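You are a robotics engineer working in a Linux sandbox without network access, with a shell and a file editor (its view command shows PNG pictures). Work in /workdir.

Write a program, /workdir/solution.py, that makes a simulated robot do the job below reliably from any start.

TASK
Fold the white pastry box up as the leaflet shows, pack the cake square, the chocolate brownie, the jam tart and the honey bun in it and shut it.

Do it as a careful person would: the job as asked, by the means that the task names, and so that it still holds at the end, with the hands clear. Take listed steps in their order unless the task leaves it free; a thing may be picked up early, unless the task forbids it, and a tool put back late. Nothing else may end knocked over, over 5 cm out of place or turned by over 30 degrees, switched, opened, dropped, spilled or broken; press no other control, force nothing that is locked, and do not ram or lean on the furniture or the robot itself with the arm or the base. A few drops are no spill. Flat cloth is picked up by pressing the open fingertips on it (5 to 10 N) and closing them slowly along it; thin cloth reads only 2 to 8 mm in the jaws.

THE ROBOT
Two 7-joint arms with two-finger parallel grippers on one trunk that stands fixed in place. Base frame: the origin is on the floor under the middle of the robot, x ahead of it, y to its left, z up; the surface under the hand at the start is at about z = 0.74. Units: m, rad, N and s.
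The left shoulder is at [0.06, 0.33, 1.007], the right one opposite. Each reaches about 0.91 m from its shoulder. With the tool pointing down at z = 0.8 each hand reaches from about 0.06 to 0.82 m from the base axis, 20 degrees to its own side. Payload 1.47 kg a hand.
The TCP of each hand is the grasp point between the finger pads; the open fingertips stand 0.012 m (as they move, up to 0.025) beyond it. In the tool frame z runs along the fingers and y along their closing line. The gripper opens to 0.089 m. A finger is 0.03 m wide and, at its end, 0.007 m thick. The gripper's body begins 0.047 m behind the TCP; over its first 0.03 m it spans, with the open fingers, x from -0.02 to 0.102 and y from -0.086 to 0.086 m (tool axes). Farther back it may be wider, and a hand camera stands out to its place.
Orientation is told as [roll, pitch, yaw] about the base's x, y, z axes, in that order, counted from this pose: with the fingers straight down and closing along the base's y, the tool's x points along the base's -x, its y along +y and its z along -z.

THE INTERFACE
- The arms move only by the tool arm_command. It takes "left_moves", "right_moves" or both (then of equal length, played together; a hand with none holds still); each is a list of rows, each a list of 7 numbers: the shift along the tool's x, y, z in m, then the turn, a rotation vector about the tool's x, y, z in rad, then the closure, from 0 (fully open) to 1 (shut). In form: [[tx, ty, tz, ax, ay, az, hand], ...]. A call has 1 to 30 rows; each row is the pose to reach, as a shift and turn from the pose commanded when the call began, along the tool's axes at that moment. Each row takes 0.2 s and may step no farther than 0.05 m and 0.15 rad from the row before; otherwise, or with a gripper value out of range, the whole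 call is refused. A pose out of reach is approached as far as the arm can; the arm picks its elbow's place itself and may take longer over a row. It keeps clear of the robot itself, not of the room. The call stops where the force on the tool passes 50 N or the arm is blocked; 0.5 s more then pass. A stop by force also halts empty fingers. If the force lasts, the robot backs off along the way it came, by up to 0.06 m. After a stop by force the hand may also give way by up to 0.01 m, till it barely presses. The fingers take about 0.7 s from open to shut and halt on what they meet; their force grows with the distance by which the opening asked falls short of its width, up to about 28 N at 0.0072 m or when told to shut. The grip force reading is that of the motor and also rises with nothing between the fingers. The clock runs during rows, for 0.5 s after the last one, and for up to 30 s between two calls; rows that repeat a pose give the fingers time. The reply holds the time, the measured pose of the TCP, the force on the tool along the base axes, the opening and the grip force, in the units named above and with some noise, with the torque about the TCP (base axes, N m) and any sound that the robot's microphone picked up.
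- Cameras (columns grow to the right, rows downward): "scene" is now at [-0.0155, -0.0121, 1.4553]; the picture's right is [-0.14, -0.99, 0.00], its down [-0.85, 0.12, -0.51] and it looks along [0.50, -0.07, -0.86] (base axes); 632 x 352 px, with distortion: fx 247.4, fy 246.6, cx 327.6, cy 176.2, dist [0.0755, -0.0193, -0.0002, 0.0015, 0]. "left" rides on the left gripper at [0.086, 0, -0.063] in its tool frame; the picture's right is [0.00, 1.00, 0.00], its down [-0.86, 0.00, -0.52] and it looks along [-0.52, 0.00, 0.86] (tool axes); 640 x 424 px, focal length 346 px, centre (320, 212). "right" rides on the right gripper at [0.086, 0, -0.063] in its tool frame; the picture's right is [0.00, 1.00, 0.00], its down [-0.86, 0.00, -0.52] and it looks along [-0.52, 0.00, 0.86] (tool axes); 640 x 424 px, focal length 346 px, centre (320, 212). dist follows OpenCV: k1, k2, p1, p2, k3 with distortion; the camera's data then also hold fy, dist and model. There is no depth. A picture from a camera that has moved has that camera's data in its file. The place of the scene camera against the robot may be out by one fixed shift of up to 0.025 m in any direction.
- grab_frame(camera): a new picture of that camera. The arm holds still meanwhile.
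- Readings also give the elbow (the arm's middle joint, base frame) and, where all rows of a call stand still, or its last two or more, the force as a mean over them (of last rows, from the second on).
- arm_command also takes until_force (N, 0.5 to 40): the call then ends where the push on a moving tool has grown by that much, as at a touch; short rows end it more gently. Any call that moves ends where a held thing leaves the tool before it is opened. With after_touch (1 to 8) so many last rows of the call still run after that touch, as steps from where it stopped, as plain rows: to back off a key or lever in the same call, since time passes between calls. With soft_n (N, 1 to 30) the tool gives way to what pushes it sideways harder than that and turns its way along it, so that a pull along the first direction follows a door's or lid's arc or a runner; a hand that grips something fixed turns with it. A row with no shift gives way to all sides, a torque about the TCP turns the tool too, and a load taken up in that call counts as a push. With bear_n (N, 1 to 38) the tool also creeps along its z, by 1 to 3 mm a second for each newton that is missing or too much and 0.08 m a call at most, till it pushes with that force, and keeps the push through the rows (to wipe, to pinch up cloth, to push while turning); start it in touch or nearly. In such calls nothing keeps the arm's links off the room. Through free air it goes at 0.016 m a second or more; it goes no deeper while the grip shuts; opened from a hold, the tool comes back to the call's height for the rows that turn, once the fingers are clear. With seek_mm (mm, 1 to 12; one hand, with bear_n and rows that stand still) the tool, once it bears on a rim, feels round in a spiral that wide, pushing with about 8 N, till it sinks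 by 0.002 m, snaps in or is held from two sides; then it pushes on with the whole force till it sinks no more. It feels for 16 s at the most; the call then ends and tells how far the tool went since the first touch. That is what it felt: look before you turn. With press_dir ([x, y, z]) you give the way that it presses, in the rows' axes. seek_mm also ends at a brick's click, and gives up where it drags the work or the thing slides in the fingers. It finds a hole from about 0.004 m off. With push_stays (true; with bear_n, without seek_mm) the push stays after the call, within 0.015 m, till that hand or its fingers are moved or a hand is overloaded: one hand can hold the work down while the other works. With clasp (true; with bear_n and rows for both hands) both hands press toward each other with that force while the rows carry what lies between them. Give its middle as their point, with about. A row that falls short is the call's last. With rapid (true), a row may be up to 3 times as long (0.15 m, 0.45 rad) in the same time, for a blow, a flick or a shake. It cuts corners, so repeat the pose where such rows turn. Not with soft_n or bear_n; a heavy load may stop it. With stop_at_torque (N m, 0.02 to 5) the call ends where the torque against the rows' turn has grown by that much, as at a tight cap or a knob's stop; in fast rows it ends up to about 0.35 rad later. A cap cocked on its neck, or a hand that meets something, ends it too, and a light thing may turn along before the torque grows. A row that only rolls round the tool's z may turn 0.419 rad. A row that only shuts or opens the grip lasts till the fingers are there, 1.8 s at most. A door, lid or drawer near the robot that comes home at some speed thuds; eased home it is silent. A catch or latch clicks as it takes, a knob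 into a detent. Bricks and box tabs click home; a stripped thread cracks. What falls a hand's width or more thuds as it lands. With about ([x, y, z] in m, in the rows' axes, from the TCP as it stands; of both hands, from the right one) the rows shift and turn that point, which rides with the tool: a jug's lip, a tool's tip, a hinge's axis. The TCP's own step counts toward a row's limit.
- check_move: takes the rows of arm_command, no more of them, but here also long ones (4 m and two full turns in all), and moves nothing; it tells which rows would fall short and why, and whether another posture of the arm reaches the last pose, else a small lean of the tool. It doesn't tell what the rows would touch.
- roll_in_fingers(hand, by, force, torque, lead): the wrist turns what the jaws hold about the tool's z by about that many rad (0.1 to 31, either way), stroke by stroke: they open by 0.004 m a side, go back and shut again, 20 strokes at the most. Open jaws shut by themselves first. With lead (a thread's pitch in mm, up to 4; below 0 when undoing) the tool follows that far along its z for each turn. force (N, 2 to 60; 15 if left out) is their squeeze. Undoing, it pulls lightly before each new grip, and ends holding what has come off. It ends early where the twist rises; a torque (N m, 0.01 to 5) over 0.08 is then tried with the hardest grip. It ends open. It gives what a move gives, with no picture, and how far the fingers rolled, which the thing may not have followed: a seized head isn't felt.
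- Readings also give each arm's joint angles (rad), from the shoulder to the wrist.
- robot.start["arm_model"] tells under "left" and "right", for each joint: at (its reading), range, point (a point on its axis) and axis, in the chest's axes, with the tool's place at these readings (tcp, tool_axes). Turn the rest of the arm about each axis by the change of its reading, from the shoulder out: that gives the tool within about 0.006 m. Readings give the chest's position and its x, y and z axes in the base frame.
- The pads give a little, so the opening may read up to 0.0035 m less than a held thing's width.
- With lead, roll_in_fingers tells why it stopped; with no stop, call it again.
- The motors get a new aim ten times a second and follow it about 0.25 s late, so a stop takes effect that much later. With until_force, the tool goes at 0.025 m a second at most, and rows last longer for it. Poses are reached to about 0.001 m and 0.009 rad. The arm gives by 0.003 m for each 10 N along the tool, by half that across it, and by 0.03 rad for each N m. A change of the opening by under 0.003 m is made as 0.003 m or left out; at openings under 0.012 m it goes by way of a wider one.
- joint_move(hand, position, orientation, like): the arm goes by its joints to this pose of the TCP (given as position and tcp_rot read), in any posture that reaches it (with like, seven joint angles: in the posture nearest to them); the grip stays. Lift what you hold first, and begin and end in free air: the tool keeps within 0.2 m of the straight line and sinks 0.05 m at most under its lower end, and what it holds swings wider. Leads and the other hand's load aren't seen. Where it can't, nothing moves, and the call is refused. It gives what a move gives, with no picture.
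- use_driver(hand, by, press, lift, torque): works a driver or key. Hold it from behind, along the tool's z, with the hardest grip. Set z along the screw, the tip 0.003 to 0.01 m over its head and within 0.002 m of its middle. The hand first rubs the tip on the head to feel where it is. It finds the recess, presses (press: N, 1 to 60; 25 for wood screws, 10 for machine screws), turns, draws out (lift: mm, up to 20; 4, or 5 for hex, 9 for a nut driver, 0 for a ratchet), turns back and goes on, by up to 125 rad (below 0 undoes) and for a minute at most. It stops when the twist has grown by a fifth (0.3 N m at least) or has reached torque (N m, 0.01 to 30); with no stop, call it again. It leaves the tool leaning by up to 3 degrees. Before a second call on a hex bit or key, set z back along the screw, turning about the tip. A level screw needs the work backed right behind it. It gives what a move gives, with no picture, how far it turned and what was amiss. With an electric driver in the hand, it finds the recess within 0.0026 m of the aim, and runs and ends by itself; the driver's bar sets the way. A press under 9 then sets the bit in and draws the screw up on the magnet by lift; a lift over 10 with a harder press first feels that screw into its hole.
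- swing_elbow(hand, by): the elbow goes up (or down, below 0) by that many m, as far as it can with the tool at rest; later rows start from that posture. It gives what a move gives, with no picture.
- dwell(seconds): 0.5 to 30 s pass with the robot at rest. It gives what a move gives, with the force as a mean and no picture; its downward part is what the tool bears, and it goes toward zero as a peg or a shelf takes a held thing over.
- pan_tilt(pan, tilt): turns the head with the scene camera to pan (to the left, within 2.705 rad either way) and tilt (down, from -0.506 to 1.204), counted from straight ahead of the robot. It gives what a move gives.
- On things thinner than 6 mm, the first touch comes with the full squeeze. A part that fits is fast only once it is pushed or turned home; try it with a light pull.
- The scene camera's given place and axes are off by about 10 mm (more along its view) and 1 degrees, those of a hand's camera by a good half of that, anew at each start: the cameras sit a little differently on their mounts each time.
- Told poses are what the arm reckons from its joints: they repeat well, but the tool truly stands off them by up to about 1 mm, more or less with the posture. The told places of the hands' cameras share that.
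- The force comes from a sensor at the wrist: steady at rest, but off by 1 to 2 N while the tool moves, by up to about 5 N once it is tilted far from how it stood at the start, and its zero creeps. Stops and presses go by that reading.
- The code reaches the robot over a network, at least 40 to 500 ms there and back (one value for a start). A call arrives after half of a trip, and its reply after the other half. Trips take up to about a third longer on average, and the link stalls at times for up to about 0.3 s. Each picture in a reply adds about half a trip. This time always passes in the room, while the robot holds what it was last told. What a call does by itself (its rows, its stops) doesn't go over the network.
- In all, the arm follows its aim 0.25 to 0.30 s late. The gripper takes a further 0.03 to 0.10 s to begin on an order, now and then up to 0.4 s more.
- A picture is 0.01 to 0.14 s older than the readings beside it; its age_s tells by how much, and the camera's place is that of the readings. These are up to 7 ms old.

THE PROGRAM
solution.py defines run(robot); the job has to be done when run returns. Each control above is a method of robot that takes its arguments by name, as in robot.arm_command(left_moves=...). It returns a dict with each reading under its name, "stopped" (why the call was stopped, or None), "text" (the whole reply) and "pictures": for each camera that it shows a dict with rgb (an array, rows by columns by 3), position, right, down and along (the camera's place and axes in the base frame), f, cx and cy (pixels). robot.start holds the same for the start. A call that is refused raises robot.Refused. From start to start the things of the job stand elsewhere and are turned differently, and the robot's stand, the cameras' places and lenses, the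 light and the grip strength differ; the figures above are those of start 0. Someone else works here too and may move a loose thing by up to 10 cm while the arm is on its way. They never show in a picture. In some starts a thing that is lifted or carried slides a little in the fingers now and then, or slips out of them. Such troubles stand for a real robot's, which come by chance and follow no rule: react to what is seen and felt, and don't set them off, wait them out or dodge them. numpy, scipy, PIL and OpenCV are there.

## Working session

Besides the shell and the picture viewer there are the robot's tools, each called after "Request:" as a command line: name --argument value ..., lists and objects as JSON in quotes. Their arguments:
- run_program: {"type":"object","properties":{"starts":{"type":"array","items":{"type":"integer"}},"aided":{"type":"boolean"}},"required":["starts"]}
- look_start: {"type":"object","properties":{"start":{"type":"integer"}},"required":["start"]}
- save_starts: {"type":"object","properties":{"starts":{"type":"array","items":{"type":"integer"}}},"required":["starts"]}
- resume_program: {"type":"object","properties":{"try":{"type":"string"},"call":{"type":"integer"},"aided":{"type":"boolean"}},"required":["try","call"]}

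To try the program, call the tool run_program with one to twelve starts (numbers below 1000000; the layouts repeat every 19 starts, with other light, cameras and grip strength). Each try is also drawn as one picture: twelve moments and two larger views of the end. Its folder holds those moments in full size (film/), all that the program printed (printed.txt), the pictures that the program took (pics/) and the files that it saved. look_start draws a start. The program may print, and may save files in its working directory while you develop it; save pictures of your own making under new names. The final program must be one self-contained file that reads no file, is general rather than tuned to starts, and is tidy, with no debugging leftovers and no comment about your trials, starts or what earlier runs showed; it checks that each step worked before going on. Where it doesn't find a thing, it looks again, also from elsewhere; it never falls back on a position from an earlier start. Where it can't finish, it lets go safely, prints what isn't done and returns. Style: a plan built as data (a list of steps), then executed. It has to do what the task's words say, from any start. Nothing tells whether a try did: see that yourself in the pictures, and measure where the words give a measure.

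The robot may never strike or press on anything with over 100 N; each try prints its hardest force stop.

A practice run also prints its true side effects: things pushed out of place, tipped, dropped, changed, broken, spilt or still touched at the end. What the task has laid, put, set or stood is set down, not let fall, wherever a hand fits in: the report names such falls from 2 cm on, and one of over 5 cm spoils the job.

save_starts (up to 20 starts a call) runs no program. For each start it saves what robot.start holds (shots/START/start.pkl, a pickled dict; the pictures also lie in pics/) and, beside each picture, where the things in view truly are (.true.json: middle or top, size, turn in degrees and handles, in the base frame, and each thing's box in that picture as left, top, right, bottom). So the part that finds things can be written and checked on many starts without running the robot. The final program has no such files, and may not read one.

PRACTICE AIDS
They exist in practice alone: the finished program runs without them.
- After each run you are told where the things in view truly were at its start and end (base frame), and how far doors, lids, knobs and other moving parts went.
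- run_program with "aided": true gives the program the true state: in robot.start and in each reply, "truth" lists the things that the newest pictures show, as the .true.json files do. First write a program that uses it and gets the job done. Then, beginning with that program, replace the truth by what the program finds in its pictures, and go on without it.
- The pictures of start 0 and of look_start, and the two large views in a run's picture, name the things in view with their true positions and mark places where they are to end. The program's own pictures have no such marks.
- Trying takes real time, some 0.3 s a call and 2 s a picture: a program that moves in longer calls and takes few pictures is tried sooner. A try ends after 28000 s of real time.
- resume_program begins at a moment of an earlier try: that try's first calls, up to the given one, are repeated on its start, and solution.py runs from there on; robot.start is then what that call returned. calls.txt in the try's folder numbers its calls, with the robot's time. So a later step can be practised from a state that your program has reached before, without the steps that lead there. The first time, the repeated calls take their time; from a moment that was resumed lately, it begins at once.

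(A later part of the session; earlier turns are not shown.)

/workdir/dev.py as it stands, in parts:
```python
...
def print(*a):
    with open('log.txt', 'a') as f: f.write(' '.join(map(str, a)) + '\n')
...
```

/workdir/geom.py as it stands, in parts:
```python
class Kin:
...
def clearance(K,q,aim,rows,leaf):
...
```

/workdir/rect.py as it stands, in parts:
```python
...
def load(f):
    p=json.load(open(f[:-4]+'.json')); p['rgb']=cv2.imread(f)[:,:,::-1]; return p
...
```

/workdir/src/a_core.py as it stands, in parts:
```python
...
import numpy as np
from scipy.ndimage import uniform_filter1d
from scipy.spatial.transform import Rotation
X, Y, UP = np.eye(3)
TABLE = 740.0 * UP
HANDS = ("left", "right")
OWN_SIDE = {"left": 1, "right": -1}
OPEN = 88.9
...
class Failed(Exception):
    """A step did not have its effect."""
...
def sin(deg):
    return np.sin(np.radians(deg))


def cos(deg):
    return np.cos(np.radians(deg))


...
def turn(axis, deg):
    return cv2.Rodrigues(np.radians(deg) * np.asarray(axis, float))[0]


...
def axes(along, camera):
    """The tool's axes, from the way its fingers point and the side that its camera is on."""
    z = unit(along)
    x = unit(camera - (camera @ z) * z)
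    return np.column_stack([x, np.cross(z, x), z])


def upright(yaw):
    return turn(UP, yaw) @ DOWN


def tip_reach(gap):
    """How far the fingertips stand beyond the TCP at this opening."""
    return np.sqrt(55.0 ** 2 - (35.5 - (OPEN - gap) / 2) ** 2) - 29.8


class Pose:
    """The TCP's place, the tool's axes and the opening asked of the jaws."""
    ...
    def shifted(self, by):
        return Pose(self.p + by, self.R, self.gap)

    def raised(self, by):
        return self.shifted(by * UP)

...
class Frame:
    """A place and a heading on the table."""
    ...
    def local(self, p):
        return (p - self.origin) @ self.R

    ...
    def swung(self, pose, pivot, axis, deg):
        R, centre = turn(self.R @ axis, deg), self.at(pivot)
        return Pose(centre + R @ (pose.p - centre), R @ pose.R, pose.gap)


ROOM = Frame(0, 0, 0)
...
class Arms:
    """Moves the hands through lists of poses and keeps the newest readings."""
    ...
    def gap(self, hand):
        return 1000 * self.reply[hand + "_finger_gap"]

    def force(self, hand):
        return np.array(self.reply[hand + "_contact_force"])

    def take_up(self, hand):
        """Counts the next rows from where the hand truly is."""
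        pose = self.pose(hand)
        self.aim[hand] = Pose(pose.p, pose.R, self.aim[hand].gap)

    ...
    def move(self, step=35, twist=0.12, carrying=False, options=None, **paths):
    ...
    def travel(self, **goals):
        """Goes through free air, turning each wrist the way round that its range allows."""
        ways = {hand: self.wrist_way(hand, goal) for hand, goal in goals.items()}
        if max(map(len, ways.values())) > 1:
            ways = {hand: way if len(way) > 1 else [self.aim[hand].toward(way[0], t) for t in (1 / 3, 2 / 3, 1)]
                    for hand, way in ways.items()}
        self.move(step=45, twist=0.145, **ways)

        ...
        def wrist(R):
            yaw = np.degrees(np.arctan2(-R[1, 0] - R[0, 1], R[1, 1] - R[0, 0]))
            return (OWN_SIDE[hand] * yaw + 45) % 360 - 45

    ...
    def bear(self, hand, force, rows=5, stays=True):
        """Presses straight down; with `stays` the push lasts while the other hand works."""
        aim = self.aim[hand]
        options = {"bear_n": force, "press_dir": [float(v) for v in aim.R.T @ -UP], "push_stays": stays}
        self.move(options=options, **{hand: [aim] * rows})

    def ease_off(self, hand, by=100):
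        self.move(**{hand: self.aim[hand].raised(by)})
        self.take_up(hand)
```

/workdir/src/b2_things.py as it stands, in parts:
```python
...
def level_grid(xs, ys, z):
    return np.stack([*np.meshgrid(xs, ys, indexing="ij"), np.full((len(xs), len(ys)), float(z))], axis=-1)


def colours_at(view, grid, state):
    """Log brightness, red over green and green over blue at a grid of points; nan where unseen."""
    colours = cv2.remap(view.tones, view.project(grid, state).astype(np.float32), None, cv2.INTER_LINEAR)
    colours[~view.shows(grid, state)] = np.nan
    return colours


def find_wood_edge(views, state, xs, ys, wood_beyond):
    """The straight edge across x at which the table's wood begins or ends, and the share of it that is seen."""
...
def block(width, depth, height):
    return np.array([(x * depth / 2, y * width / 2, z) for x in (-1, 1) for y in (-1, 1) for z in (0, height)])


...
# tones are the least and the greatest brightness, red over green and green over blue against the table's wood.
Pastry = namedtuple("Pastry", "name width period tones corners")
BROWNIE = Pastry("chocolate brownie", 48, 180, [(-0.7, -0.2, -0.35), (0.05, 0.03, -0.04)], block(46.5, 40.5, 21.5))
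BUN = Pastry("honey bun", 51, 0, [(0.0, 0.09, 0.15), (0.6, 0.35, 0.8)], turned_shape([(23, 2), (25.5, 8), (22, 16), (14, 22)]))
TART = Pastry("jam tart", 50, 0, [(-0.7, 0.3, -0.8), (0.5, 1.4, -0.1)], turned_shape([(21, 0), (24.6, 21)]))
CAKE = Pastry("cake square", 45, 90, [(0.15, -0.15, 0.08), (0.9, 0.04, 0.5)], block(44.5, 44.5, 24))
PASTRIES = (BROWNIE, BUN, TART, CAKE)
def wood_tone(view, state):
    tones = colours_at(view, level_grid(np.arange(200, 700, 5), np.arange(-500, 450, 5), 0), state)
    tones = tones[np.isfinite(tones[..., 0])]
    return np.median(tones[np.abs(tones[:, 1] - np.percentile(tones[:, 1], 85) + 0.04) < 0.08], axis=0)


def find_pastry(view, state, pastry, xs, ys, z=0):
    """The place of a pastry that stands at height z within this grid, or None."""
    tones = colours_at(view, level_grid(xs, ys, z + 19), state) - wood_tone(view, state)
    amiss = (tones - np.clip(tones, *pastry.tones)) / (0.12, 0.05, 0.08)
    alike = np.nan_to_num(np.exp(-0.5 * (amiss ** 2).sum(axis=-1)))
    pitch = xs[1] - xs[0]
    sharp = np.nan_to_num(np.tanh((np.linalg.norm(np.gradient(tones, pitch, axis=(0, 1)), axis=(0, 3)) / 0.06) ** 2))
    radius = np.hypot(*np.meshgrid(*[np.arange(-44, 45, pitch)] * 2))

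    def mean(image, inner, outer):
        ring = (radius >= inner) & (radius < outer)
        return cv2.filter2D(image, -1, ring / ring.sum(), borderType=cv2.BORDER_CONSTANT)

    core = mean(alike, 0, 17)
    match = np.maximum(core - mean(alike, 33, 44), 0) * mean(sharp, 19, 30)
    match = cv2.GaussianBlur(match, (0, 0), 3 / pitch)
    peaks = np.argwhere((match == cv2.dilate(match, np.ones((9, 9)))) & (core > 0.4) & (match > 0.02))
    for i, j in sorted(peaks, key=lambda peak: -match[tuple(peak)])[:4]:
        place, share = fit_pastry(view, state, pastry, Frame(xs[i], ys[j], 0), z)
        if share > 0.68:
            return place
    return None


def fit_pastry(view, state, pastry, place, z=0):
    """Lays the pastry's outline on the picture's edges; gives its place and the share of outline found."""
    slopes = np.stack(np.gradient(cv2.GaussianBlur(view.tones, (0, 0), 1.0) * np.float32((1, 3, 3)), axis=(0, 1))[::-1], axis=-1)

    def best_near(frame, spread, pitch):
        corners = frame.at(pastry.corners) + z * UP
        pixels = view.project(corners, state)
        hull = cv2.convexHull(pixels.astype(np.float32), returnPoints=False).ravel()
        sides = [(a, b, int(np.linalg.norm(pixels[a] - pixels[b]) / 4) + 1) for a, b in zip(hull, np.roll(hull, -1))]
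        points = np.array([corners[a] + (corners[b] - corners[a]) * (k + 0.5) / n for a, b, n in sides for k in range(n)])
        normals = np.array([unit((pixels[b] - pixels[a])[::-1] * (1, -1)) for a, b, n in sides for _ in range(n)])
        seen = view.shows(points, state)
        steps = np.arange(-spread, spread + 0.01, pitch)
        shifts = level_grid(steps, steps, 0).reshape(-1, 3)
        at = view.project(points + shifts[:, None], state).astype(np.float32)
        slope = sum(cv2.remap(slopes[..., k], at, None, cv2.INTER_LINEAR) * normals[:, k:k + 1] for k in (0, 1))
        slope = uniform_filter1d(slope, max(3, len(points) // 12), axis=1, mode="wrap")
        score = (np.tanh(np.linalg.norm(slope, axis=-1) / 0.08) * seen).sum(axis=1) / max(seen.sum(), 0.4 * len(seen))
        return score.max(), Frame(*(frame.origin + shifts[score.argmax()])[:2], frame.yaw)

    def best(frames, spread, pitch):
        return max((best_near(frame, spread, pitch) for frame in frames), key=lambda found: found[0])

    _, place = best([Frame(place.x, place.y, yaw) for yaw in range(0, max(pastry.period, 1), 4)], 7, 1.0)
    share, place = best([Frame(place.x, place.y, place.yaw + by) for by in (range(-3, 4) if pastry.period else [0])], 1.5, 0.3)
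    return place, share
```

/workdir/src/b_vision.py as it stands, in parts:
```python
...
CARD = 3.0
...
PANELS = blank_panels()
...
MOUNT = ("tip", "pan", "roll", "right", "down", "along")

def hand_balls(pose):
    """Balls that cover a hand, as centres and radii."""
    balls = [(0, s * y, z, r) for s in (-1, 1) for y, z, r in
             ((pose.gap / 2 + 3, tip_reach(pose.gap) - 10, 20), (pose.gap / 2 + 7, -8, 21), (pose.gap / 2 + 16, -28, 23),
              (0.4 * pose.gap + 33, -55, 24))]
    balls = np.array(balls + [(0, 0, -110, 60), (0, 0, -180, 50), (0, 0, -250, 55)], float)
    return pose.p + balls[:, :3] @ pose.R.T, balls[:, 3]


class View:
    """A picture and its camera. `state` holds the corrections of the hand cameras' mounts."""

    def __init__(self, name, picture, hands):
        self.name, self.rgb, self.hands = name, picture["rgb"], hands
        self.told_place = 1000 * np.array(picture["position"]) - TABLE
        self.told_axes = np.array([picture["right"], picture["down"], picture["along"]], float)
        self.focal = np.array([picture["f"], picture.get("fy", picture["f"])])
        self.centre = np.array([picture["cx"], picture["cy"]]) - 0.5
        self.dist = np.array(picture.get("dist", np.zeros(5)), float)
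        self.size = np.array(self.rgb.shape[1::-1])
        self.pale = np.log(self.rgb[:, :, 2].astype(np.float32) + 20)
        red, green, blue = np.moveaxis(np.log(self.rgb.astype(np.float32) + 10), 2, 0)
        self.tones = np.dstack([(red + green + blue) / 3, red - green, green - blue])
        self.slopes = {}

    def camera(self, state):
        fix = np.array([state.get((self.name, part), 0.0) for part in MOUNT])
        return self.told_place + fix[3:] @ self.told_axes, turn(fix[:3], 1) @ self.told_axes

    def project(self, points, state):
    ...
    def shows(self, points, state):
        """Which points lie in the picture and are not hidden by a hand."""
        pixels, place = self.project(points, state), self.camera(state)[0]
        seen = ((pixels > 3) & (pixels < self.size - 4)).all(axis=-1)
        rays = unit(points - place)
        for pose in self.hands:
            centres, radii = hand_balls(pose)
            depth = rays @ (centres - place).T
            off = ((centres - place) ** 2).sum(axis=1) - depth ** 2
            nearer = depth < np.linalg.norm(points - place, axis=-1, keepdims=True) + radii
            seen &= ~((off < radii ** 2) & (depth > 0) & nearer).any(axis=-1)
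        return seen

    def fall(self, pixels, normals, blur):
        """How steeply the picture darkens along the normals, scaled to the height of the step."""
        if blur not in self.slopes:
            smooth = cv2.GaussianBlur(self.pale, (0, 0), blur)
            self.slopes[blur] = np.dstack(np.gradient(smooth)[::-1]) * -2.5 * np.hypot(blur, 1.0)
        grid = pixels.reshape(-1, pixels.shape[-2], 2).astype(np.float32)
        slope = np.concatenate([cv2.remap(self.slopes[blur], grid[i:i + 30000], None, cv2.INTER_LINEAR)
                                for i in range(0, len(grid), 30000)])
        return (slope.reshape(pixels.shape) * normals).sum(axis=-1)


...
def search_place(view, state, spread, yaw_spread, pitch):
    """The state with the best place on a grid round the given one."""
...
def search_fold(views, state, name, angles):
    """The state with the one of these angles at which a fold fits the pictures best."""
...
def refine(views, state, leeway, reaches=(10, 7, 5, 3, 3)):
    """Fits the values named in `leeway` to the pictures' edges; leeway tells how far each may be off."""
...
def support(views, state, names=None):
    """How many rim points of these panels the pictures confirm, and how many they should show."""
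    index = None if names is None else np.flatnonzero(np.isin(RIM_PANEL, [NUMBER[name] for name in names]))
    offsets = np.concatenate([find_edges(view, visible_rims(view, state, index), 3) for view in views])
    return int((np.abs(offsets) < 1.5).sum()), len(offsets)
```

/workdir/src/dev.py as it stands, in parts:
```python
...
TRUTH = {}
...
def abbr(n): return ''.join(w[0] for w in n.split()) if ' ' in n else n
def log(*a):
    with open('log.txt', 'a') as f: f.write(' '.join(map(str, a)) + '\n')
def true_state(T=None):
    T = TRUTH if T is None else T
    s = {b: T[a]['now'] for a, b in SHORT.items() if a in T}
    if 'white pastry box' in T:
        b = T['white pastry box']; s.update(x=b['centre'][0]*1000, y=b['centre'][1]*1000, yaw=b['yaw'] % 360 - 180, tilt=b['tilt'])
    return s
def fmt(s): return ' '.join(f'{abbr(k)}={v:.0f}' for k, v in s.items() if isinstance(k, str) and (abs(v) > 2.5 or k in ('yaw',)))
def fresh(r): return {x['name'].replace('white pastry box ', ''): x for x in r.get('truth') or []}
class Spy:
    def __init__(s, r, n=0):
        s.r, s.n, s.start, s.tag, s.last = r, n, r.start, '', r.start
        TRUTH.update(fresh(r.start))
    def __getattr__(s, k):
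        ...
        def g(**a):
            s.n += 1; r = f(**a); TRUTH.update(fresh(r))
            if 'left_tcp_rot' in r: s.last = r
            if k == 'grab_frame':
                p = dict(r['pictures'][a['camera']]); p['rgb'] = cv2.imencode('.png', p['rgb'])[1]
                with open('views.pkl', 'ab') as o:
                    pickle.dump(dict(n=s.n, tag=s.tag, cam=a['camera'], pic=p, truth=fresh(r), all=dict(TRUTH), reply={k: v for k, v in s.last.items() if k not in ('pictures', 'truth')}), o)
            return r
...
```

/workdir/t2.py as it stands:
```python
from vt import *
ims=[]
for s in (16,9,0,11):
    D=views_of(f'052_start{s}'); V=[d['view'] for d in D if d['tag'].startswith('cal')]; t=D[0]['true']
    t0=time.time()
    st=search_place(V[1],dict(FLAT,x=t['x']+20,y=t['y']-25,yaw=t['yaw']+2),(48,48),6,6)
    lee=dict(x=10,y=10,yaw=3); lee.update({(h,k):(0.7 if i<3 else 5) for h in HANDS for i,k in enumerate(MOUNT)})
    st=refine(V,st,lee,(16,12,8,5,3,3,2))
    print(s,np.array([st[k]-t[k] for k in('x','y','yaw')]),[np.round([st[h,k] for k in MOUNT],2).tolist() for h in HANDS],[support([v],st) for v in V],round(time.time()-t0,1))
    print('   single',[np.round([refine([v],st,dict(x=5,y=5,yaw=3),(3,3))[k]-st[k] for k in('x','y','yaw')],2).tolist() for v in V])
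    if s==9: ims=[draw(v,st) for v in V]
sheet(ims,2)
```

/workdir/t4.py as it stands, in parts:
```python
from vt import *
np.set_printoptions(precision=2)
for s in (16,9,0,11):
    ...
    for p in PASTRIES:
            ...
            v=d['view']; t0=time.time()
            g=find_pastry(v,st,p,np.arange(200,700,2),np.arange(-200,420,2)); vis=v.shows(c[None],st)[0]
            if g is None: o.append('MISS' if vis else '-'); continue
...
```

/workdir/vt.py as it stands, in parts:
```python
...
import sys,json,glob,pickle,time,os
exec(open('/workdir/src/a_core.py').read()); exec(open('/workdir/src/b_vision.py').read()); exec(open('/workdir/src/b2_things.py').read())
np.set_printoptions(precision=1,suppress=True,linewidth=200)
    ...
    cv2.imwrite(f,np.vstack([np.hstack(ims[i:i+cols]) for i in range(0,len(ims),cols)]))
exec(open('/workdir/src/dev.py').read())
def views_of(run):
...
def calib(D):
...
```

```bash
cd /workdir && python3 - <<'E'
s=open('/workdir/src/b2_things.py').read()
s=s.replace("name width period tones corners","name width period tones corners sharpness")
s=s.replace("block(46.5, 40.5, 21.5))","block(46.5, 40.5, 21.5), 0.52)").replace("(14, 22)]))","(14, 22)]), 0.85)").replace("(24.6, 21)]))","(24.6, 21)]), 0.85)").replace("44.5, 24))","44.5, 24), 0.85)")
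s=s.replace("share > 0.68","share > pastry.sharpness").replace("max(seen.sum(), 0.4 * len(seen))","max(seen.sum(), in_sight * len(seen))").replace("def fit_pastry(view, state, pastry, place, z=0):","def fit_pastry(view, state, pastry, place, z=0, in_sight=0.95):")
open('/workdir/src/b2_things.py','w').write(s)
E
cat > t6.py <<'E'
from vt import *
np.set_printoptions(precision=2); ims=[]
for s in (16,9,0,11):
    D=views_of(f'052_start{s}'); V,st=calib(D)
    for p in PASTRIES:
      t=D[6]['all'][p.name]; c=np.array(t['centre'])*1000-TABLE; o=[]
      for d in [D[6]]+[d for d in D if d['tag']==p.name]:
        v=d['view']; w=wood_tone(v,st); T=(colours_at(v,level_grid(c[0]+np.arange(-12,13),c[1]+np.arange(-12,13),20),st)-w).reshape(-1,3)
        o+=[w,np.percentile(T,(15,50,85),axis=0).T.round(2).tolist()]
      if p in (BROWNIE,BUN): print(s,p.name[:4],*o)
E
python3 t6.py
```

```text
16 choc [4.36 0.26 0.2 ] [[-0.25, -0.18, -0.03], [-0.05, -0.03, -0.0], [-0.11, -0.08, 0.02]] [4.51 0.25 0.18] [[-0.32, -0.26, -0.13], [-0.05, -0.03, 0.0], [-0.1, -0.08, 0.02]]
16 hone [4.36 0.26 0.2 ] [[nan, nan, nan], [nan, nan, nan], [nan, nan, nan]] [4.25 0.24 0.18] [[0.27, 0.34, 0.4], [0.1, 0.13, 0.16], [0.19, 0.28, 0.48]]
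9 choc [4.37 0.22 0.2 ] [[-0.3, -0.24, -0.13], [-0.06, -0.04, -0.01], [-0.13, -0.09, -0.02]] [4.48 0.22 0.19] [[-0.28, -0.21, -0.1], [-0.07, -0.04, -0.01], [-0.13, -0.1, -0.01]]
9 hone [4.37 0.22 0.2 ] [[0.24, 0.28, 0.34], [0.12, 0.15, 0.18], [0.23, 0.36, 0.42]] [4.44 0.21 0.17] [[0.11, 0.29, 0.41], [0.08, 0.14, 0.23], [0.18, 0.28, 0.44]]
0 choc [4.45 0.25 0.23] [[-0.26, -0.21, -0.07], [-0.05, -0.04, -0.01], [-0.1, -0.07, 0.02]] [4.5  0.23 0.21] [[-0.28, -0.24, -0.11], [-0.04, -0.03, 0.0], [-0.09, -0.07, 0.03]]
0 hone [4.45 0.25 0.23] [[0.08, 0.26, 0.39], [0.08, 0.14, 0.21], [0.17, 0.36, 0.43]] [4.43 0.23 0.21] [[0.02, 0.13, 0.3], [0.11, 0.18, 0.21], [0.22, 0.29, 0.48]]
11 choc [4.44 0.27 0.19] [[-0.26, -0.21, -0.08], [-0.05, -0.04, -0.02], [-0.11, -0.08, 0.01]] [4.61 0.26 0.17] [[-0.32, -0.27, -0.17], [-0.04, -0.03, -0.01], [-0.1, -0.08, 0.0]]
11 hone [4.44 0.27 0.19] [[0.16, 0.22, 0.27], [0.1, 0.13, 0.16], [0.14, 0.25, 0.41]] [4.52 0.26 0.17] [[0.2, 0.25, 0.31], [0.1, 0.13, 0.17], [0.15, 0.26, 0.47]]
```

```bash
cd /workdir && python3 - <<'E'
s=open('/workdir/src/b2_things.py').read()
s=s.replace("[(-0.7, -0.2, -0.35), (0.05, 0.03, -0.04)]","[(-0.8, -0.2, -0.35), (-0.08, 0.0, -0.04)]")
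s=s.replace("amiss = (tones - np.clip(tones, *pastry.tones)) / (0.12, 0.05, 0.08)","smooth = cv2.blur(tones, (3, 3)) if False else uniform_filter(np.nan_to_num(tones), (3, 3, 1))\n    amiss = (smooth - np.clip(smooth, *pastry.tones)) / (0.08, 0.03, 0.04)".replace("cv2.blur(tones, (3, 3)) if False else ",""))
s=s.replace("alike = np.nan_to_num(np.exp(-0.5 * (amiss ** 2).sum(axis=-1)))","alike = np.exp(-0.5 * (amiss ** 2).sum(axis=-1))")
s=s.replace("np.maximum(core - mean(alike, 33, 44), 0) * mean(sharp, 19, 30)","core * (1 - 0.8 * mean(alike, 33, 44)) * mean(sharp, 0, 30)")
open('/workdir/src/b2_things.py','w').write(s)
s=open('/workdir/src/a_core.py').read()
s=s.replace("import uniform_filter1d","import uniform_filter, uniform_filter1d")
open('/workdir/src/a_core.py','w').write(s)
E
python3 t4.py
```

```text
16 choco [0.1 0.3]0/0.74 *[0.3 0. ]0/0.69 [-0.6 -0.3]1/0.64 MISS - 1.1
16 honey MISS - *[0.  0.3]0/0.97 - - 0.1
16 jam t [0.3 0.3]0/1.00 - - *[-0.3  0.7]0/0.99 - 0.1
16 cake  [0.3 0.7]0/0.99 - - MISS *[-0.3  0.7]0/0.98 0.4
9 choco [-216.3 -125. ]-40/0.67 *[ 0.5 -1.5]4/0.63 [-0.7  0. ]-1/0.63 [-112.  -199.4]18/0.57 [ 0.  -0.3]0/0.71 0.6
9 honey [-1.9  0.4]0/0.85 - *[0.7 0. ]0/1.00 - - 0.0
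9 jam t [-1.3  0. ]0/1.00 - - *[-0.7  1. ]0/1.00 MISS 0.1
9 cake  [-1.3 -1. ]0/1.00 [-1.3 -0.3]-1/0.99 - - *[-0.3 -0.3]-1/1.00 0.3
0 choco [ 0. -1.]0/0.69 *[-0.4 -0.7]0/0.77 - [-0.3 -0.7]0/0.79 - 1.2
0 honey [-0.3 -0.3]0/1.00 - *[0.7 0.3]0/0.98 - - 0.1
0 jam t MISS [-0.3  0. ]0/0.97 MISS *[-0.7  0.3]0/0.99 - 0.1
0 cake  [ 0.  -0.4]-1/0.99 - [-0.7 -0.3]1/0.91 - *[-0.6  0. ]0/0.98 0.4
11 choco [ 1. -2.]-3/0.59 *[1.7 2. ]-1/0.64 - [0.3 1.8]5/0.69 - 1.0
11 honey MISS - *[2. 0.]0/0.97 MISS MISS 0.1
11 jam t [0.7 1. ]0/0.99 MISS - *[0.  0.6]0/0.98 MISS 0.1
11 cake  [-0.3  1.3]0/0.98 [0.3 2.3]1/0.96 - - *[1. 1.]0/0.98 0.4
```

```bash
cd /workdir && python3 - <<'E'
s=open('/workdir/src/b_vision.py').read()
a=s.index('def hand_balls'); b=s.index('class View')
s=s[:a]+'''def hand_parts(pose):
    """Convex point sets that cover a hand: its two fingers, its body and its wrist."""
    half, tip = pose.gap / 2, tip_reach(pose.gap)
    finger = [(half, tip), (half + 7, tip), (half + 26, tip - 43), (0.8 * half + 52, -60), (10, -60), (half, tip - 45)]
    parts = [[(x, s * y, z) for x in (-17, 17) for y, z in finger] for s in (-1, 1)]
    parts.append([(x, y, z) for x in (-40, 110) for y in (-55, 55) for z in (-50, -150)])
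    parts.append([(x, y, z) for x in (-55, 55) for y in (-55, 55) for z in (-150, -300)])
    return [pose.p + np.array(part) @ pose.R.T for part in parts]


'''+s[b:]
a=s.index('        pixels, place = self.project(points, state), self.camera(state)[0]\n        seen'); b=s.index('    def fall')
s=s[:a]+'''        if self.free is None:
            place, R = self.camera(state)
            hidden = np.pad(np.zeros(self.size[::-1] - 2, np.uint8), 1, constant_values=1)
            for part in (part for pose in self.hands for part in hand_parts(pose)):
                if ((part - place) @ R[2]).min() > 20:
                    cv2.fillConvexPoly(hidden, cv2.convexHull(self.project(part, state).astype(np.int32)), 1)
            self.free = cv2.dilate(hidden, np.ones((9, 9))) == 0
        pixels = np.clip(self.project(points, state), 0, self.size - 1).astype(int)
        return self.free[pixels[..., 1], pixels[..., 0]]

'''+s[b:]
s=s.replace("self.slopes = {}","self.slopes, self.free = {}, None")
open('/workdir/src/b_vision.py','w').write(s)
E
sed -i 's/np.arange(200,700,2)/np.arange({16:205,9:255,0:226,11:256}[s]+10,700,2)/' t4.py; python3 t4.py; python3 t2.py | grep -v single
```

```text
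16 choco [0.3 0.3]0/0.74 *[0.3 0. ]0/0.69 [-0.6 -0.3]1/0.64 MISS - 1.1
16 honey [0.  2.7]0/0.99 [-0.3  0.5]0/0.97 *[0.  0.3]0/0.97 - - 0.0
16 jam t [0.3 0.3]0/1.00 - - *[-0.3  0.7]0/0.99 - 0.0
16 cake  [0.3 0.7]0/0.99 - - [-0.5  0.7]0/0.96 *[-0.3  0.7]0/0.98 0.3
9 choco [-1.3 -1. ]0/0.77 *[ 2.4 -2.7]4/0.64 [-0.7  0. ]-1/0.80 [-112.  -199.4]18/0.57 [-0.3 -0.3]0/0.71 0.5
9 honey [-2.   0.7]0/0.99 MISS *[0.7 0. ]0/0.99 - - 0.0
9 jam t [-1.3  0. ]0/1.00 - - *[-0.7  0.7]0/1.00 MISS 0.1
9 cake  [-1.3 -1. ]0/1.00 [-1.3 -0.3]0/0.96 - - *[-0.3 -0.4]-1/1.00 0.3
0 choco [ 0. -1.]0/0.69 *[-0.4 -0.7]0/0.77 - [-0.3 -0.7]0/0.80 - 0.8
0 honey [-0.3 -0.3]0/1.00 - *[0.7 0.3]0/0.98 - - 0.0
0 jam t [0. 0.]0/0.99 [-0.3  0. ]0/0.97 MISS *[-0.7  0.3]0/0.99 - 0.0
0 cake  [ 0.3 -0.6]0/0.99 - [-0.7 -0.3]1/0.89 - *[-0.6  0. ]0/0.98 0.3
11 choco [ 1. -2.]-3/0.59 *[2. 2.]-1/0.64 - [0.3 1.5]5/0.68 [1.6 0.3]1/0.57 0.4
11 honey [2.3 1.4]0/0.99 - *[ 2.  -0.3]0/0.97 MISS MISS 0.0
11 jam t [0.7 1. ]0/0.99 [1.  1.4]0/0.97 - *[0.  0.3]0/0.99 MISS 0.0
11 cake  [-0.3  1.3]0/0.98 [0.6 2.3]1/0.96 - - *[1.  0.7]0/0.98 0.3
16 [-0.1  2.   0.4] [[0.01, 0.13, 0.12, 2.84, -5.11, -3.94], [0.08, 0.2, 0.47, 1.99, -1.66, 2.88]] [(163, 178), (176, 184), (232, 253), (207, 216), (233, 248), (236, 246)] 0.3
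9 [0.1 0.7 0.3] [[-0.22, -0.4, -0.41, 1.62, 4.06, 1.56], [0.57, -0.6, -0.03, 1.12, 2.91, 5.26]] [(161, 179), (140, 178), (206, 229), (210, 232), (251, 271), (258, 287)] 0.3
0 [-0.3  0.7 -0. ] [[-0.74, 0.19, -0.03, 1.59, 2.92, 11.49], [-0.16, 0.09, -0.09, 2.63, -1.24, -10.36]] [(155, 170), (159, 181), (215, 236), (226, 247), (268, 284), (243, 275)] 0.3
11 [-0.5  1.6 -0.3] [[0.01, 0.04, 0.12, -1.43, 6.66, 4.6], [-0.23, 0.38, -0.12, -0.54, 6.13, 1.26]] [(149, 164), (153, 175), (187, 221), (171, 183), (224, 239), (272, 301)] 0.2
```

```bash
cd /workdir && python3 - <<'E'
s=open('/workdir/src/b2_things.py').read()
s=s.replace("""    _, place = best([Frame(place.x, place.y, yaw) for yaw in range(0, max(pastry.period, 1), 4)], 7, 1.0)
""","""    _, place = best([Frame(place.x, place.y, yaw) for yaw in range(0, max(pastry.period, 1), 4)], 12, 1.2)
""")
open('/workdir/src/b2_things.py','w').write(s)
E
cat > src/c_job.py <<'E'

# ------------------------------------------------------------------------ what the robot knows

def slanted(hand, lean=0, out=X):
    """Fingers down and closing along X, camera on top; the body leans to the hand's own side and toward `out`."""
    own = OWN_SIDE[hand] * Y
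    return axes(-cos(25) * (cos(lean) * UP + sin(lean) * out) - sin(25) * own, -own)


def crosswise(lean=0, camera=X):
    """Fingers down and closing along Y; the body leans toward the front wall's side."""
    return axes(-cos(lean) * UP - sin(lean) * Y, camera)


def viewpoint(frame, p, R, distance):
    """The pose from which a hand's camera looks at p."""
    eye = np.array([86, 0, -63]) + distance * np.array([-0.5185, 0, 0.855])
    return Pose(frame.at(p - R @ eye), frame.R @ R, OPEN)


class Job:
    """The robot, and all that it has seen so far."""

    def __init__(self, robot):
        self.robot, self.arms = robot, Arms(robot)
        self.state = {panel.name: 0.0 for panel in PANELS[1:]}
        self.edge = self.back = None
        self.places, self.packed = {}, {}

    @property
    def box(self):
        return Frame(self.state["x"], self.state["y"], self.state["yaw"])

    def view(self, camera):
        picture = self.robot.grab_frame(camera=camera)["pictures"][camera]
        return View(camera, picture, [self.arms.pose(hand) for hand in HANDS])

    def look_down(self, shift=(0, 0), higher=0):
        """Pictures from above: the left hand's of the tray, the right hand's of its back and the lid."""
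        over = Frame(max(self.box.x + shift[0], 330), self.box.y + shift[1], 0)
        lid_top = max(0, 212 * sin(self.state["back wall"]))
        self.arms.travel(left=viewpoint(over, (0, 70, 0), slanted("left"), 300 + higher),
                         right=viewpoint(over, (10, -140, 0), slanted("right"), 300 + higher + min(lid_top, 110)))
        return [self.view(hand) for hand in HANDS]

    def measure(self, folds=()):
        """Finds the box and all its folds anew; those named may have gone anywhere."""
        for shift, higher in (((0, 0), 0), ((30, 30), 50), ((-20, -30), 90)):
            if self.fit(self.look_down(shift, higher), folds):
                return
        raise Failed("the box is not to be made out")

    def fit(self, views, folds):
        leeway = {panel.name: 8 if panel.name in folds else 3 for panel in PANELS[1:]}
        leeway.update(x=6, y=6, yaw=3)
        best = (0, None)
        for spread, yaw_spread, pitch in ((16, 4, 4), (126, 27, 9)):
            state = search_place(views[0], self.state, (spread, spread), yaw_spread, pitch)
            state = refine(views, state, {name: leeway[name] for name in ("x", "y", "yaw")}, (8, 4))
            for name in folds:
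                state = search_fold(views, state, name, np.arange(-4, 125, 4.0))
            state = refine(views, state, leeway)
            found, expected = support(views, state)
            best = max(best, (found / max(expected, 100), state), key=lambda b: b[0])
            if best[0] > 0.7:
                break
        if best[0] > 0.5:
            self.state = best[1]
        return best[0] > 0.5


# ------------------------------------------------------------------------------ getting ready

def find_blank(job):
    """Finds the blank roughly, with the head's camera."""
    job.state.update(x=420.0, y=-150.0, yaw=0.0)
    for attempt in range(3):
        view = job.view("scene")
        state = search_place(view, job.state, (190, 260), 45, 10)
        state = refine([view], state, {"x": 20, "y": 20, "yaw": 5, ("scene", "along"): 25}, (4, 3, 2))
        found, expected = support([view], state)
        if found > 0.5 * max(expected, 200):
            job.state = state
            return
        job.arms.travel(left=Pose((400, 300, 330), upright(0), OPEN), right=Pose((330, -480, 400), upright(0), OPEN))
        job.robot.pan_tilt(pan=-0.35 * attempt, tilt=1.0)
    raise Failed("no blank is in sight")


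def survey(job):
    """Looks at the blank from three sides, which tells how the hands' cameras sit, and at the table round it."""
    find_blank(job)
    over, views = Frame(np.clip(job.box.x - 30, 340, 440), job.box.y, 0), []
    for yaw in (270, 180, 90):
        job.arms.travel(**{hand: viewpoint(over, (0, y, 0), slanted(hand) if yaw == 90 else upright(OWN_SIDE[hand] * yaw), 330)
                           for hand, y in (("left", 60), ("right", -170))})
        views += [job.view(hand) for hand in HANDS]
    leeway = {(hand, part): 0.7 if i < 3 else 6 for hand in HANDS for i, part in enumerate(MOUNT)}
    state = search_place(views[-2], job.state, (126, 126), 18, 9)
    state = refine(views, state, {"x": 10, "y": 10, "yaw": 3, **leeway}, (18, 14, 10, 7, 5, 3, 3, 2))
    if min(found / max(expected, 50) for found, expected in (support([view], state) for view in views)) < 0.55:
        raise Failed("the pictures of the blank do not agree")
    job.state, box = state, Frame(state["x"], state["y"], 0)
    job.edge, seen = find_wood_edge(views[2:], state, np.arange(170, box.x - 60), box.y + np.arange(-150, 250, 8), True)
    if seen < 0.1:
        raise Failed("the table's front edge is not in sight")
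    leaflet, seen = find_wood_edge(views[4:], state, box.x + np.arange(110, 330), box.y + np.arange(-200, 100, 8), False)
    job.back = leaflet.x if seen > 0.25 else box.x + 135


def list_pastries(job, wanted=PASTRIES):
    """Looks over the table beside the box until these pastries are found."""
    missing = list(wanted)
    for x, y in ((170, 300), (120, 420), (300, 380), (150, 180), (150, 20)):
        job.arms.travel(left=viewpoint(ROOM, (job.edge.x + x, job.box.y + y, 0), slanted("left"), 400))
        view = job.view("left")
        for pastry in list(missing):
            place = find_pastry(view, job.state, pastry, np.arange(job.edge.x + 10, 720, 2), np.arange(-450, 480, 2))
            if place:
                job.places[pastry.name] = place
                missing.remove(pastry)
        if not missing:
            return
    raise Failed("not in sight: " + ", ".join(pastry.name for pastry in missing))


OVERHANG = 16


def way_to(start, goal, t):
    """The blank's place on its way; it moves sideways first, which takes it away from the pastries."""
    sideways = 1 - (1 - t) ** 3 if goal.y < start.y else t
    return Frame(start.x + t * (goal.x - start.x), start.y + sideways * (goal.y - start.y),
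                 start.yaw + t * (goal.yaw - start.yaw))


def folding_place(job):
    """At the table's edge, and as far to the right as it takes to keep the flaps off the pastries."""
    def room(frame, margin):
        places = np.abs([frame.local(place.origin) for place in job.places.values()])
        return min(np.hypot(*np.maximum(places[:, :2] - half, 0).T).min() for half in ((80, 192), (131 + margin, 142 + margin)))

    def merit(y):
        goal = Frame(*job.edge.at((131 - OVERHANG, y - job.edge.y, 0))[:2], job.edge.yaw)
        on_the_way = min(room(way_to(job.box, goal, t), 0) for t in np.linspace(0.2, 1, 9))
        return min(room(goal, 15), on_the_way + 5, 42) - 0.01 * abs(y - job.box.y), goal

    nearest = np.clip(job.box.y, -290, -60)
    return max(map(merit, np.arange(nearest, max(nearest - 120, -295), -5)), key=lambda m: m[0])[1]


def drag_to_edge(job):
    """Slides the blank under two fingertips till its near side stands out over the table's edge."""
    goal, arms = folding_place(job), job.arms
    for _ in range(4):
        start = job.box
        off = goal.local(start.origin)
        if abs(off[0]) < 2.5 and abs(off[1]) < 10 and abs(start.yaw - goal.yaw) < 1.5:
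            return
        beyond = Frame(*(start.origin + 1.2 * (goal.origin - start.origin))[:2], start.yaw + 1.2 * (goal.yaw - start.yaw))
        frames = [way_to(start, beyond, t) for t in np.linspace(0, 1, 6)]

        def tips(*stops):
            return {hand: [frame.tip((10, y, z), upright(90 * OWN_SIDE[hand])) for frame, z in stops]
                    for hand, y in (("left", 65), ("right", -220))}

        arms.travel(**{hand: path[0] for hand, path in tips((start, 100)).items()})
        arms.move(step=30, **tips((start, 12), (start, 4), *((frame, -2) for frame in frames),
                                  (beyond, -2), (beyond, 10), (beyond, 100)))
        job.state.update(x=goal.x, y=goal.y, yaw=goal.yaw)
        job.measure()
    raise Failed("the blank does not come to the table's edge")


# ----------------------------------------------------------------------------- sides and ears

FRONT_HINGE = np.array([0, 86.6, CARD / 2])
BACK_HINGE = np.array([0, -86.5, CARD / 2])
END = {"far": X, "near": -X}


def hold_down(job, hand, xy, R, force=20):
    """Pins the card to the table with shut fingertips, till the hand is moved again."""
    job.arms.travel(**{hand: job.box.tip((*xy, 100), R, low=True)})
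    job.arms.move(**{hand: [job.box.tip((*xy, z), R, low=True) for z in (20, 6)]})
    job.arms.bear(hand, force)


def stand_by(job, hand):
    job.arms.travel(**{hand: job.box.tip((30, 260, 170) if hand == "left" else (60, -230, 200), slanted(hand))})


def check_pinch(job, hand, what):
    if not 1.2 < job.arms.gap(hand) < 16:
        raise Failed(what + " is not between the fingers")


def raise_near_side(job):
    """Lifts the overhanging edge against the pinned far side, which creases that one, then bends the near side over."""
    box, arms = job.box, job.arms

    def under(angle, bite, lean=12, gap=80, depth=9):
        R = slanted("left", lean, -X)
        edge = np.array([81.5, 30, 0]) + (212.5 - bite) * (sin(angle) * UP - cos(angle) * X)
        return box.tip(edge + depth * (sin(lean) * X - cos(lean) * UP), R, gap, pad=-X)

    def pinch(angle, lean, r=24, gap=3, ask=0):
        hinge = np.array([83.5, 30, CARD / 2]) + 163 * (sin(angle) * UP - cos(angle) * X)
        return box.tip(hinge + r * (cos(lean) * UP - sin(lean) * X), slanted("left", lean, -X), gap, ask)

    arms.travel(left=under(0, -6).raised(100))
    hold_down(job, "right", (106, -25), slanted("right", 14))
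    arms.move(left=[under(0, -6).raised(20), under(0, -6), under(0, -6), under(0, 0), under(0, 4), under(0, 5), under(8, 6),
                    under(16, 7, gap=70), under(25, 8, gap=60), under(35, 8, gap=50), under(45, 8, 15, 40),
                    under(55, 7, 18, 30, 12), under(63, 5, 22, 24, 20)])
    arms.move(left=[pinch(63, 24, gap=12, ask=12)] + [pinch(63, 24)] * 3)
    check_pinch(job, "left", "the near side")
    pin = arms.aim["right"]
    arms.move(left=[pinch(*a) for a in ((50, 20), (38, 15), (25, 10), (12, 5), (0, 0), (0, -10))],
              right=[pin.raised(z) for z in (1, 6, 24, 66, 106)] + [pin.shifted(box.R @ (-16, -165, 136))])
    arms.take_up("right")
    arms.move(left=[pinch(0, -48)] * 8)
    arms.move(left=[pinch(0, 10)] + [pinch(0, 10, r, gap, gap) for r, gap in ((24, 30), (24, 40), (24, 40), (100, 40))])


def sweep_side(job, end, hand):
    """Hooks a side's raised edge and sweeps it well past upright, as it springs back by half."""
    box, arms, out = job.box, job.arms, END[end]
    other = "left" if hand == "right" else "right"
    hinge = 81.5 * out + 45 * OWN_SIDE[hand] * Y + CARD / 2 * UP
    first = job.state[end + " side"]
    depth = min(12, 49.5 * sin(first) - 8)

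    def outside(angle, r):
        return hinge + r * (cos(angle) * out + sin(angle) * UP) + CARD / 2 * (sin(angle) * out - cos(angle) * UP)

    def hook(angle, bite, lean, gap):
        p = outside(angle, 49.5 - bite) - depth * (sin(lean) * out + cos(lean) * UP)
        return box.tip(p, slanted(hand, lean, out), gap, pad=out)

    def face(angle, gap=28):
        return box.tip(outside(angle, 41.5), slanted(hand), gap, pad=out, low=True)

    angles = np.linspace(first, max(first, 80), 5)
    over = [face(angle) for angle in np.linspace(100, 152, 5)]
    arms.travel(**{hand: hook(first, -8, 18, 50).raised(80)})
    hold_down(job, other, (-30 * out[0], -78 * OWN_SIDE[hand]), slanted(other))
    arms.move(step=20, **{hand: [hook(first, -8, 18, 50).raised(20)] + [hook(first, -8, 18, 50)] * 2
                          + [hook(angle, 4, lean, gap) for angle, lean, gap in zip(angles, (18, 18, 15, 10, 5), (50, 45, 40, 35, 30))]
                          + over + over[-1:] * 8})
    arms.move(step=20, **{hand: over[::-1] + [face(75, 35), face(75, 35).raised(70)]})
    arms.ease_off(other)


def fold_ear(job, end, way, hand):
    """Pushes an ear round with shut fingers, then squeezes it flat on its side so that it stays square."""
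    box, arms, R, sx, z = job.box, job.arms, slanted(hand), END[end][0], 25
    shaft = (50 - z) / -R[2, 2]
    outline = np.array([R @ (15 * a, b * half, -back) for a in (-1, 1) for b in (-1, 1)
                        for back, half in ((0, 4), (shaft, 11))])[:, :2]
    lead = -(outline[:, 1] * way).min()

    def push(angle, off=0):
        along, normal = np.array([-sx * sin(angle), way * cos(angle)]), np.array([sx * cos(angle), way * sin(angle)])
        depth = outline @ normal
        touch = np.average(outline, axis=0, weights=np.exp((depth.min() - depth) / 2))
        p = np.array([85 * sx, 83.2 * way]) + (38 - touch @ along) * along + (CARD / 2 + off - depth.min()) * normal
        return box.tip((*p, z), R)

    def astride(x, beyond, gap, ask=None):
        return box.tip((sx * x, way * (83.2 + beyond + lead), z), R, gap, ask)

    arms.travel(**{hand: push(10, 32).raised(60)})
    arms.move(step=20, **{hand: [push(10, 32)] + [push(angle) for angle in np.linspace(10, 115, 7)]
                          + [astride(50, 15, 0), astride(52, 42, 0)]})
    arms.move(step=20, **{hand: [astride(68, 42, 30)] + [astride(85, 42, 58)] * 2
                          + [astride(85, -28, 58), astride(84, -33, 40), astride(83, -36, 20)] + [astride(82, -36, 6, 0)] * 3})
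    arms.move(step=30, **{hand: [astride(84, -33, 40)] + [astride(85, -28, 58)] * 2
                          + [astride(85, 20, 58), astride(85, 20, 58).raised(60)]})


def fold_near_back_ear(job):
    hold_down(job, "right", (45, -235), slanted("right"))
    fold_ear(job, "near", -1, "left")
    job.arms.ease_off("right")


def fold_far_back_ear(job):
    hold_down(job, "left", (0, 55), slanted("left"))
    fold_ear(job, "far", -1, "right")
    job.arms.ease_off("left")


def fold_front_ear(job, end):
    job.arms.travel(left=job.box.tip((100 * END[end][0], 170, 110), slanted("left")))
    hold_down(job, "right", (0, -55), axes(-UP, -Y))
    fold_ear(job, end, 1, "left")
    job.arms.ease_off("right")


# ------------------------------------------------------------------------ front and back walls

def spoke(angle):
    return cos(angle) * Y + sin(angle) * UP


def pitch_tray(job, grip, hinge, angles):
    """Takes the tray by its far side and tips it over a hinge, which the table then creases."""
    box, arms = job.box, job.arms
    arms.travel(right=grip(40, 40).raised(65))
    arms.move(right=[grip(40, 40), grip(15, 15)] + [grip(3, 0)] * 3)
    check_pinch(job, "right", "the far side")
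    tipped = [box.swung(grip(3, 0), hinge, X, angle).raised(1) for angle in (0, *angles)]
    arms.move(right=tipped[1:] + tipped[-1:] * 2)
    arms.move(right=tipped[-2::-1] + [grip(30, 30), grip(40, 40), grip(40, 40), grip(40, 40).raised(68)])


def crease_front_wall(job):
    def grip(gap, ask):
        return job.box.tip((82.3, 50, 23.5), slanted("right", 2), gap, ask)

    stand_by(job, "left")
    pitch_tray(job, grip, FRONT_HINGE, (-8, -16, -24, -32, -42))


def crease_back_wall(job):
    def grip(gap, ask):
        return job.box.tip((81.5, 5, 24), axes(-spoke(45), -Y), gap, ask)

    job.arms.travel(left=job.box.tip((-40, 330, 200), slanted("left")))
    pitch_tray(job, grip, BACK_HINGE, (15, 30, 45, 60, 75, 90, 96))


def raise_front_wall(job):
    """Hooks the front flap up, pinches it at the wall's top and bends the inner wall inward."""
    box, arms, first = job.box, job.arms, job.state["front wall"]

    def hook(angle, bite, lean, gap, depth=12):
        R = crosswise(lean)
        return box.tip(FRONT_HINGE + (102 - bite) * spoke(angle) + depth * R[:, 2], R, gap, pad=Y)

    def pinch(wall, inner, gap=3, ask=0, r=-1):
        return box.tip(FRONT_HINGE + 49.2 * spoke(wall) + r * spoke(inner), crosswise(90 - inner), gap, ask)

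    start = hook(first, -9, 22, 50)
    arms.travel(left=start.raised(80))
    hold_down(job, "right", (0, -40), axes(-UP, -Y), 22)
    lift = [(25, 3, 22, 50), (35, 3, 22, 45), (45, 3, 25, 40), (55, 4, 25, 35, 14), (65, 4, 22, 26, 22)]
    arms.move(step=20, left=[start.raised(20), start, start, hook(first, 3, 22, 50)] + [hook(*a) for a in lift if a[0] > first]
              + [pinch(75, 72, 20, 20, 20), pinch(82, 80, 14, 14), pinch(82, 82, 12, 12)] + [pinch(82, 82)] * 3)
    check_pinch(job, "left", "the front wall")
    arms.move(left=[pinch(96, 96)] * 3)
    arms.ease_off("right", 80)
    arms.move(right=box.tip((60, -230, 150), axes(-UP, -Y)))
    arms.move(left=[pinch(70, 96), pinch(50, 100), pinch(42, 120)] + [pinch(36, 140)] * 3)
    arms.move(left=[pinch(48, 115), pinch(50, 100), pinch(50, 100, 30, 30)] + [pinch(50, 100, 40, 40)] * 2
              + [pinch(50, 100, 40, 40, 90)])


def brace_sides(job):
    """Stands the right fingertips on both back ears and draws them together, which holds the sides upright."""
    def ear_top(end, t):
        side = job.state[end + " side"] + t * (92 - job.state[end + " side"])
        up, inward = cos(side) * END[end] + sin(side) * UP, cos(side) * UP - sin(side) * END[end]
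        return 81.5 * END[end] - 82.3 * Y + CARD / 2 * UP + 40.5 * up + 51 * inward

    def on_ears(t, higher):
        far, near = ear_top("far", t), ear_top("near", t)
        return job.box.tip((far + near) / 2 + higher * UP, axes(np.cross(Y, far - near), -Y), min(88.5, far[0] - near[0]))

    job.arms.travel(right=on_ears(0, 50))
    job.arms.move(step=10, right=[on_ears(0, 10), on_ears(0, 1)] + [on_ears(t, -1) for t in (0, 0.2, 0.4, 0.6, 0.8, 1, 1)])
    job.arms.bear("right", 13)


def roll_inner_wall(job):
    """Stands the front wall up, rolls the inner wall over the ears and rocks its tabs home into their slots."""
    box, arms = job.box, job.arms

    def outer(wall, r, lean, gap=74):
        return box.tip(FRONT_HINGE + r * spoke(wall) + CARD / 2 * spoke(wall - 90), crosswise(lean), gap, pad=Y)

    def inner(angle, lean=0):
        top = min(88, angle - 90 if angle < 160 else 70 + 0.4 * (angle - 160))
        p = FRONT_HINGE + 49.2 * UP + 6.6 * spoke(90 + top) + 39 * spoke(angle) + CARD / 2 * spoke(angle - 90)
        return box.tip(p, crosswise(lean), (87 - p[1]) / cos(lean), pad=-Y)

    def rock(lean, y, z=17, ask=0, gap=16):
        return box.tip((0, y, z), crosswise(lean), gap, ask)

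    ready = outer(30, 50, 40)
    arms.travel(left=ready.shifted(box.R @ (0, 20, 80)))
    arms.move(left=[ready.shifted(box.R @ (0, 20, 0)), ready])
    brace_sides(job)
    arms.move(step=20, left=[outer(55, 46, 42), outer(65, 45, 45), outer(78, 44, 52)] + [outer(93, 43, 60)] * 2)
    arms.move(step=20, left=[outer(93, 43, 60, 58), inner(141, 48), inner(170, 22), inner(195), inner(210)] + [inner(225)] * 2)
    for path in ([inner(235), inner(243), rock(0, 75), rock(0, 75)],
                 [rock(6, 76), rock(12, 77), rock(12, 77)],
                 [rock(0, 79), rock(-6, 79), rock(-6, 79)],
                 [rock(0, 80), rock(8, 80), rock(8, 80)],
                 [rock(0, 81), rock(-6, 81), rock(0, 81), rock(6, 81), rock(0, 81, 14), rock(0, 81, 14)],
                 [rock(0, 76, 15, 26)] * 3,
                 [rock(0, 83, 11, 20, 10)] + [rock(0, 83, 11, 0, 10)] * 3,
                 [rock(-8, 83, 11, 0, 10)] * 2,
                 [rock(lean, 83, 11, 0, 10) for lean in (0, 4, -8, -8)]):
        arms.move(step=20, left=path)
    arms.move(step=30, left=[rock(0, 83, 11, 26, 10)] * 3 + [rock(0, 83, 75, 26, 10)] + [rock(0, 82, 75, 0, 10)] * 3
              + [rock(0, 82, 60, 0, 10)])
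    arms.bear("left", 25, rows=8, stays=False)
    arms.ease_off("left", 80)
    arms.ease_off("right")


# ------------------------------------------------------------------------------------ the lid

FRONT_FOOT = np.array([0, 88.0, 0])
LID_HINGE = np.array([0, -86.5, 50.7])
TILT = 35


def wall_grip(box, z, gap=9, ask=0):
    return box.tip((0, 83.3, z), crosswise(), gap, ask)


def lid_place(job, y):
    """A place for the lid's work: out from the arms' feet, but short of the leaflet."""
    return Frame(np.clip(job.back - 140, 370, 420), y, 0)


def crease_lid(job):
    """Holds the tray tipped forward, so that the lid stands up, and folds the wings and the flap between the jaws."""
    box, arms = job.box, job.arms
    place = lid_place(job, box.y + 30)

    def held(tilt, higher=1):
        return place.swung(wall_grip(place, 17), FRONT_FOOT, X, -tilt).raised(higher)

    def lid_axes(tilt, wall):
        along, inside = spoke(180 - tilt - wall), spoke(90 - tilt - wall)
        return FRONT_FOOT + turn(X, -tilt) @ (BACK_HINGE - FRONT_FOOT) + 49.2 * along, along, inside

    def wing(end, angle, r=27, l=122, slant=20, gap=3, ask=0):
        hinge, along, inside = lid_axes(TILT, 38)
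        way = cos(angle) * END[end] + sin(angle) * inside
        return place.tip(hinge + 76.7 * END[end] + r * way + l * along, axes(-cos(slant) * along - sin(slant) * way, way), gap, ask)

    def flap(tilt, wall, angle, r=14, gap=3, ask=0):
        hinge, along, inside = lid_axes(tilt, wall)
        way = cos(angle) * along + sin(angle) * inside
        return place.tip(hinge + 162.8 * along + r * way, axes(-way, -X), gap, ask)

    arms.travel(left=wall_grip(box, 90, 40, 40), right=box.tip((60, -200, 330), axes(-UP, -Y)))
    arms.move(left=[wall_grip(box, 17, 40, 40), wall_grip(box, 17, 20, 20)] + [wall_grip(box, 17)] * 3)
    check_pinch(job, "left", "the front wall")
    job.state.update(x=place.x, y=place.y, yaw=place.yaw)
    arms.move(left=[held(tilt) for tilt in (0, 12, 24, TILT, TILT)])
    arms.bear("left", 12, rows=6)
    for end in END:
        arms.travel(right=wing(end, 0, 35, 228, 5, 80, 80))
        arms.move(right=[wing(end, 0, 40, 180, 20, 80, 80)] + [wing(end, 0, gap=gap, ask=gap) for gap in (80, 50, 20)]
                  + [wing(end, 0)] * 3)
        check_pinch(job, "right", "the " + end + " wing")
        arms.move(right=[wing(end, angle) for angle in (15, 30, 45, 60, 75, 90, 105, 122, 122, 122)])
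        arms.move(right=[wing(end, angle) for angle in (95, 75, 64)] + [wing(end, 64, gap=30, ask=30)] * 3
                  + [wing(end, 64, 45, 180, 20, 30, 30), wing(end, 64, 45, 228, 10, 30, 30)])
    arms.travel(right=flap(TILT, 38, 0, 65, 88, 88))
    arms.move(right=[flap(TILT, 38, 0, 14, gap, gap) for gap in (88, 50, 20)] + [flap(TILT, 38, 0)] * 3)
    check_pinch(job, "right", "the flap")
    shares = np.linspace(0, 1, 7)[1:]
    arms.move(left=[held(TILT * (1 - t), 0.5) for t in shares], right=[flap(TILT * (1 - t), 38 - 23 * t, 70 * t) for t in shares])
    arms.take_up("left")
    arms.move(right=[flap(0, 15, angle) for angle in (90, 110, 125, 125, 125)])
    arms.move(right=[flap(0, 20, 95), flap(0, 27, 70)]
              + [flap(0, 27, 66, r, gap, gap) for r, gap in ((14, 30), (14, 40), (14, 40), (90, 40))])
    arms.move(left=[wall_grip(place, 17, 30, 30)] * 3 + [wall_grip(place, 110, 30, 30)])


def square_wings(job, ends=tuple(END)):
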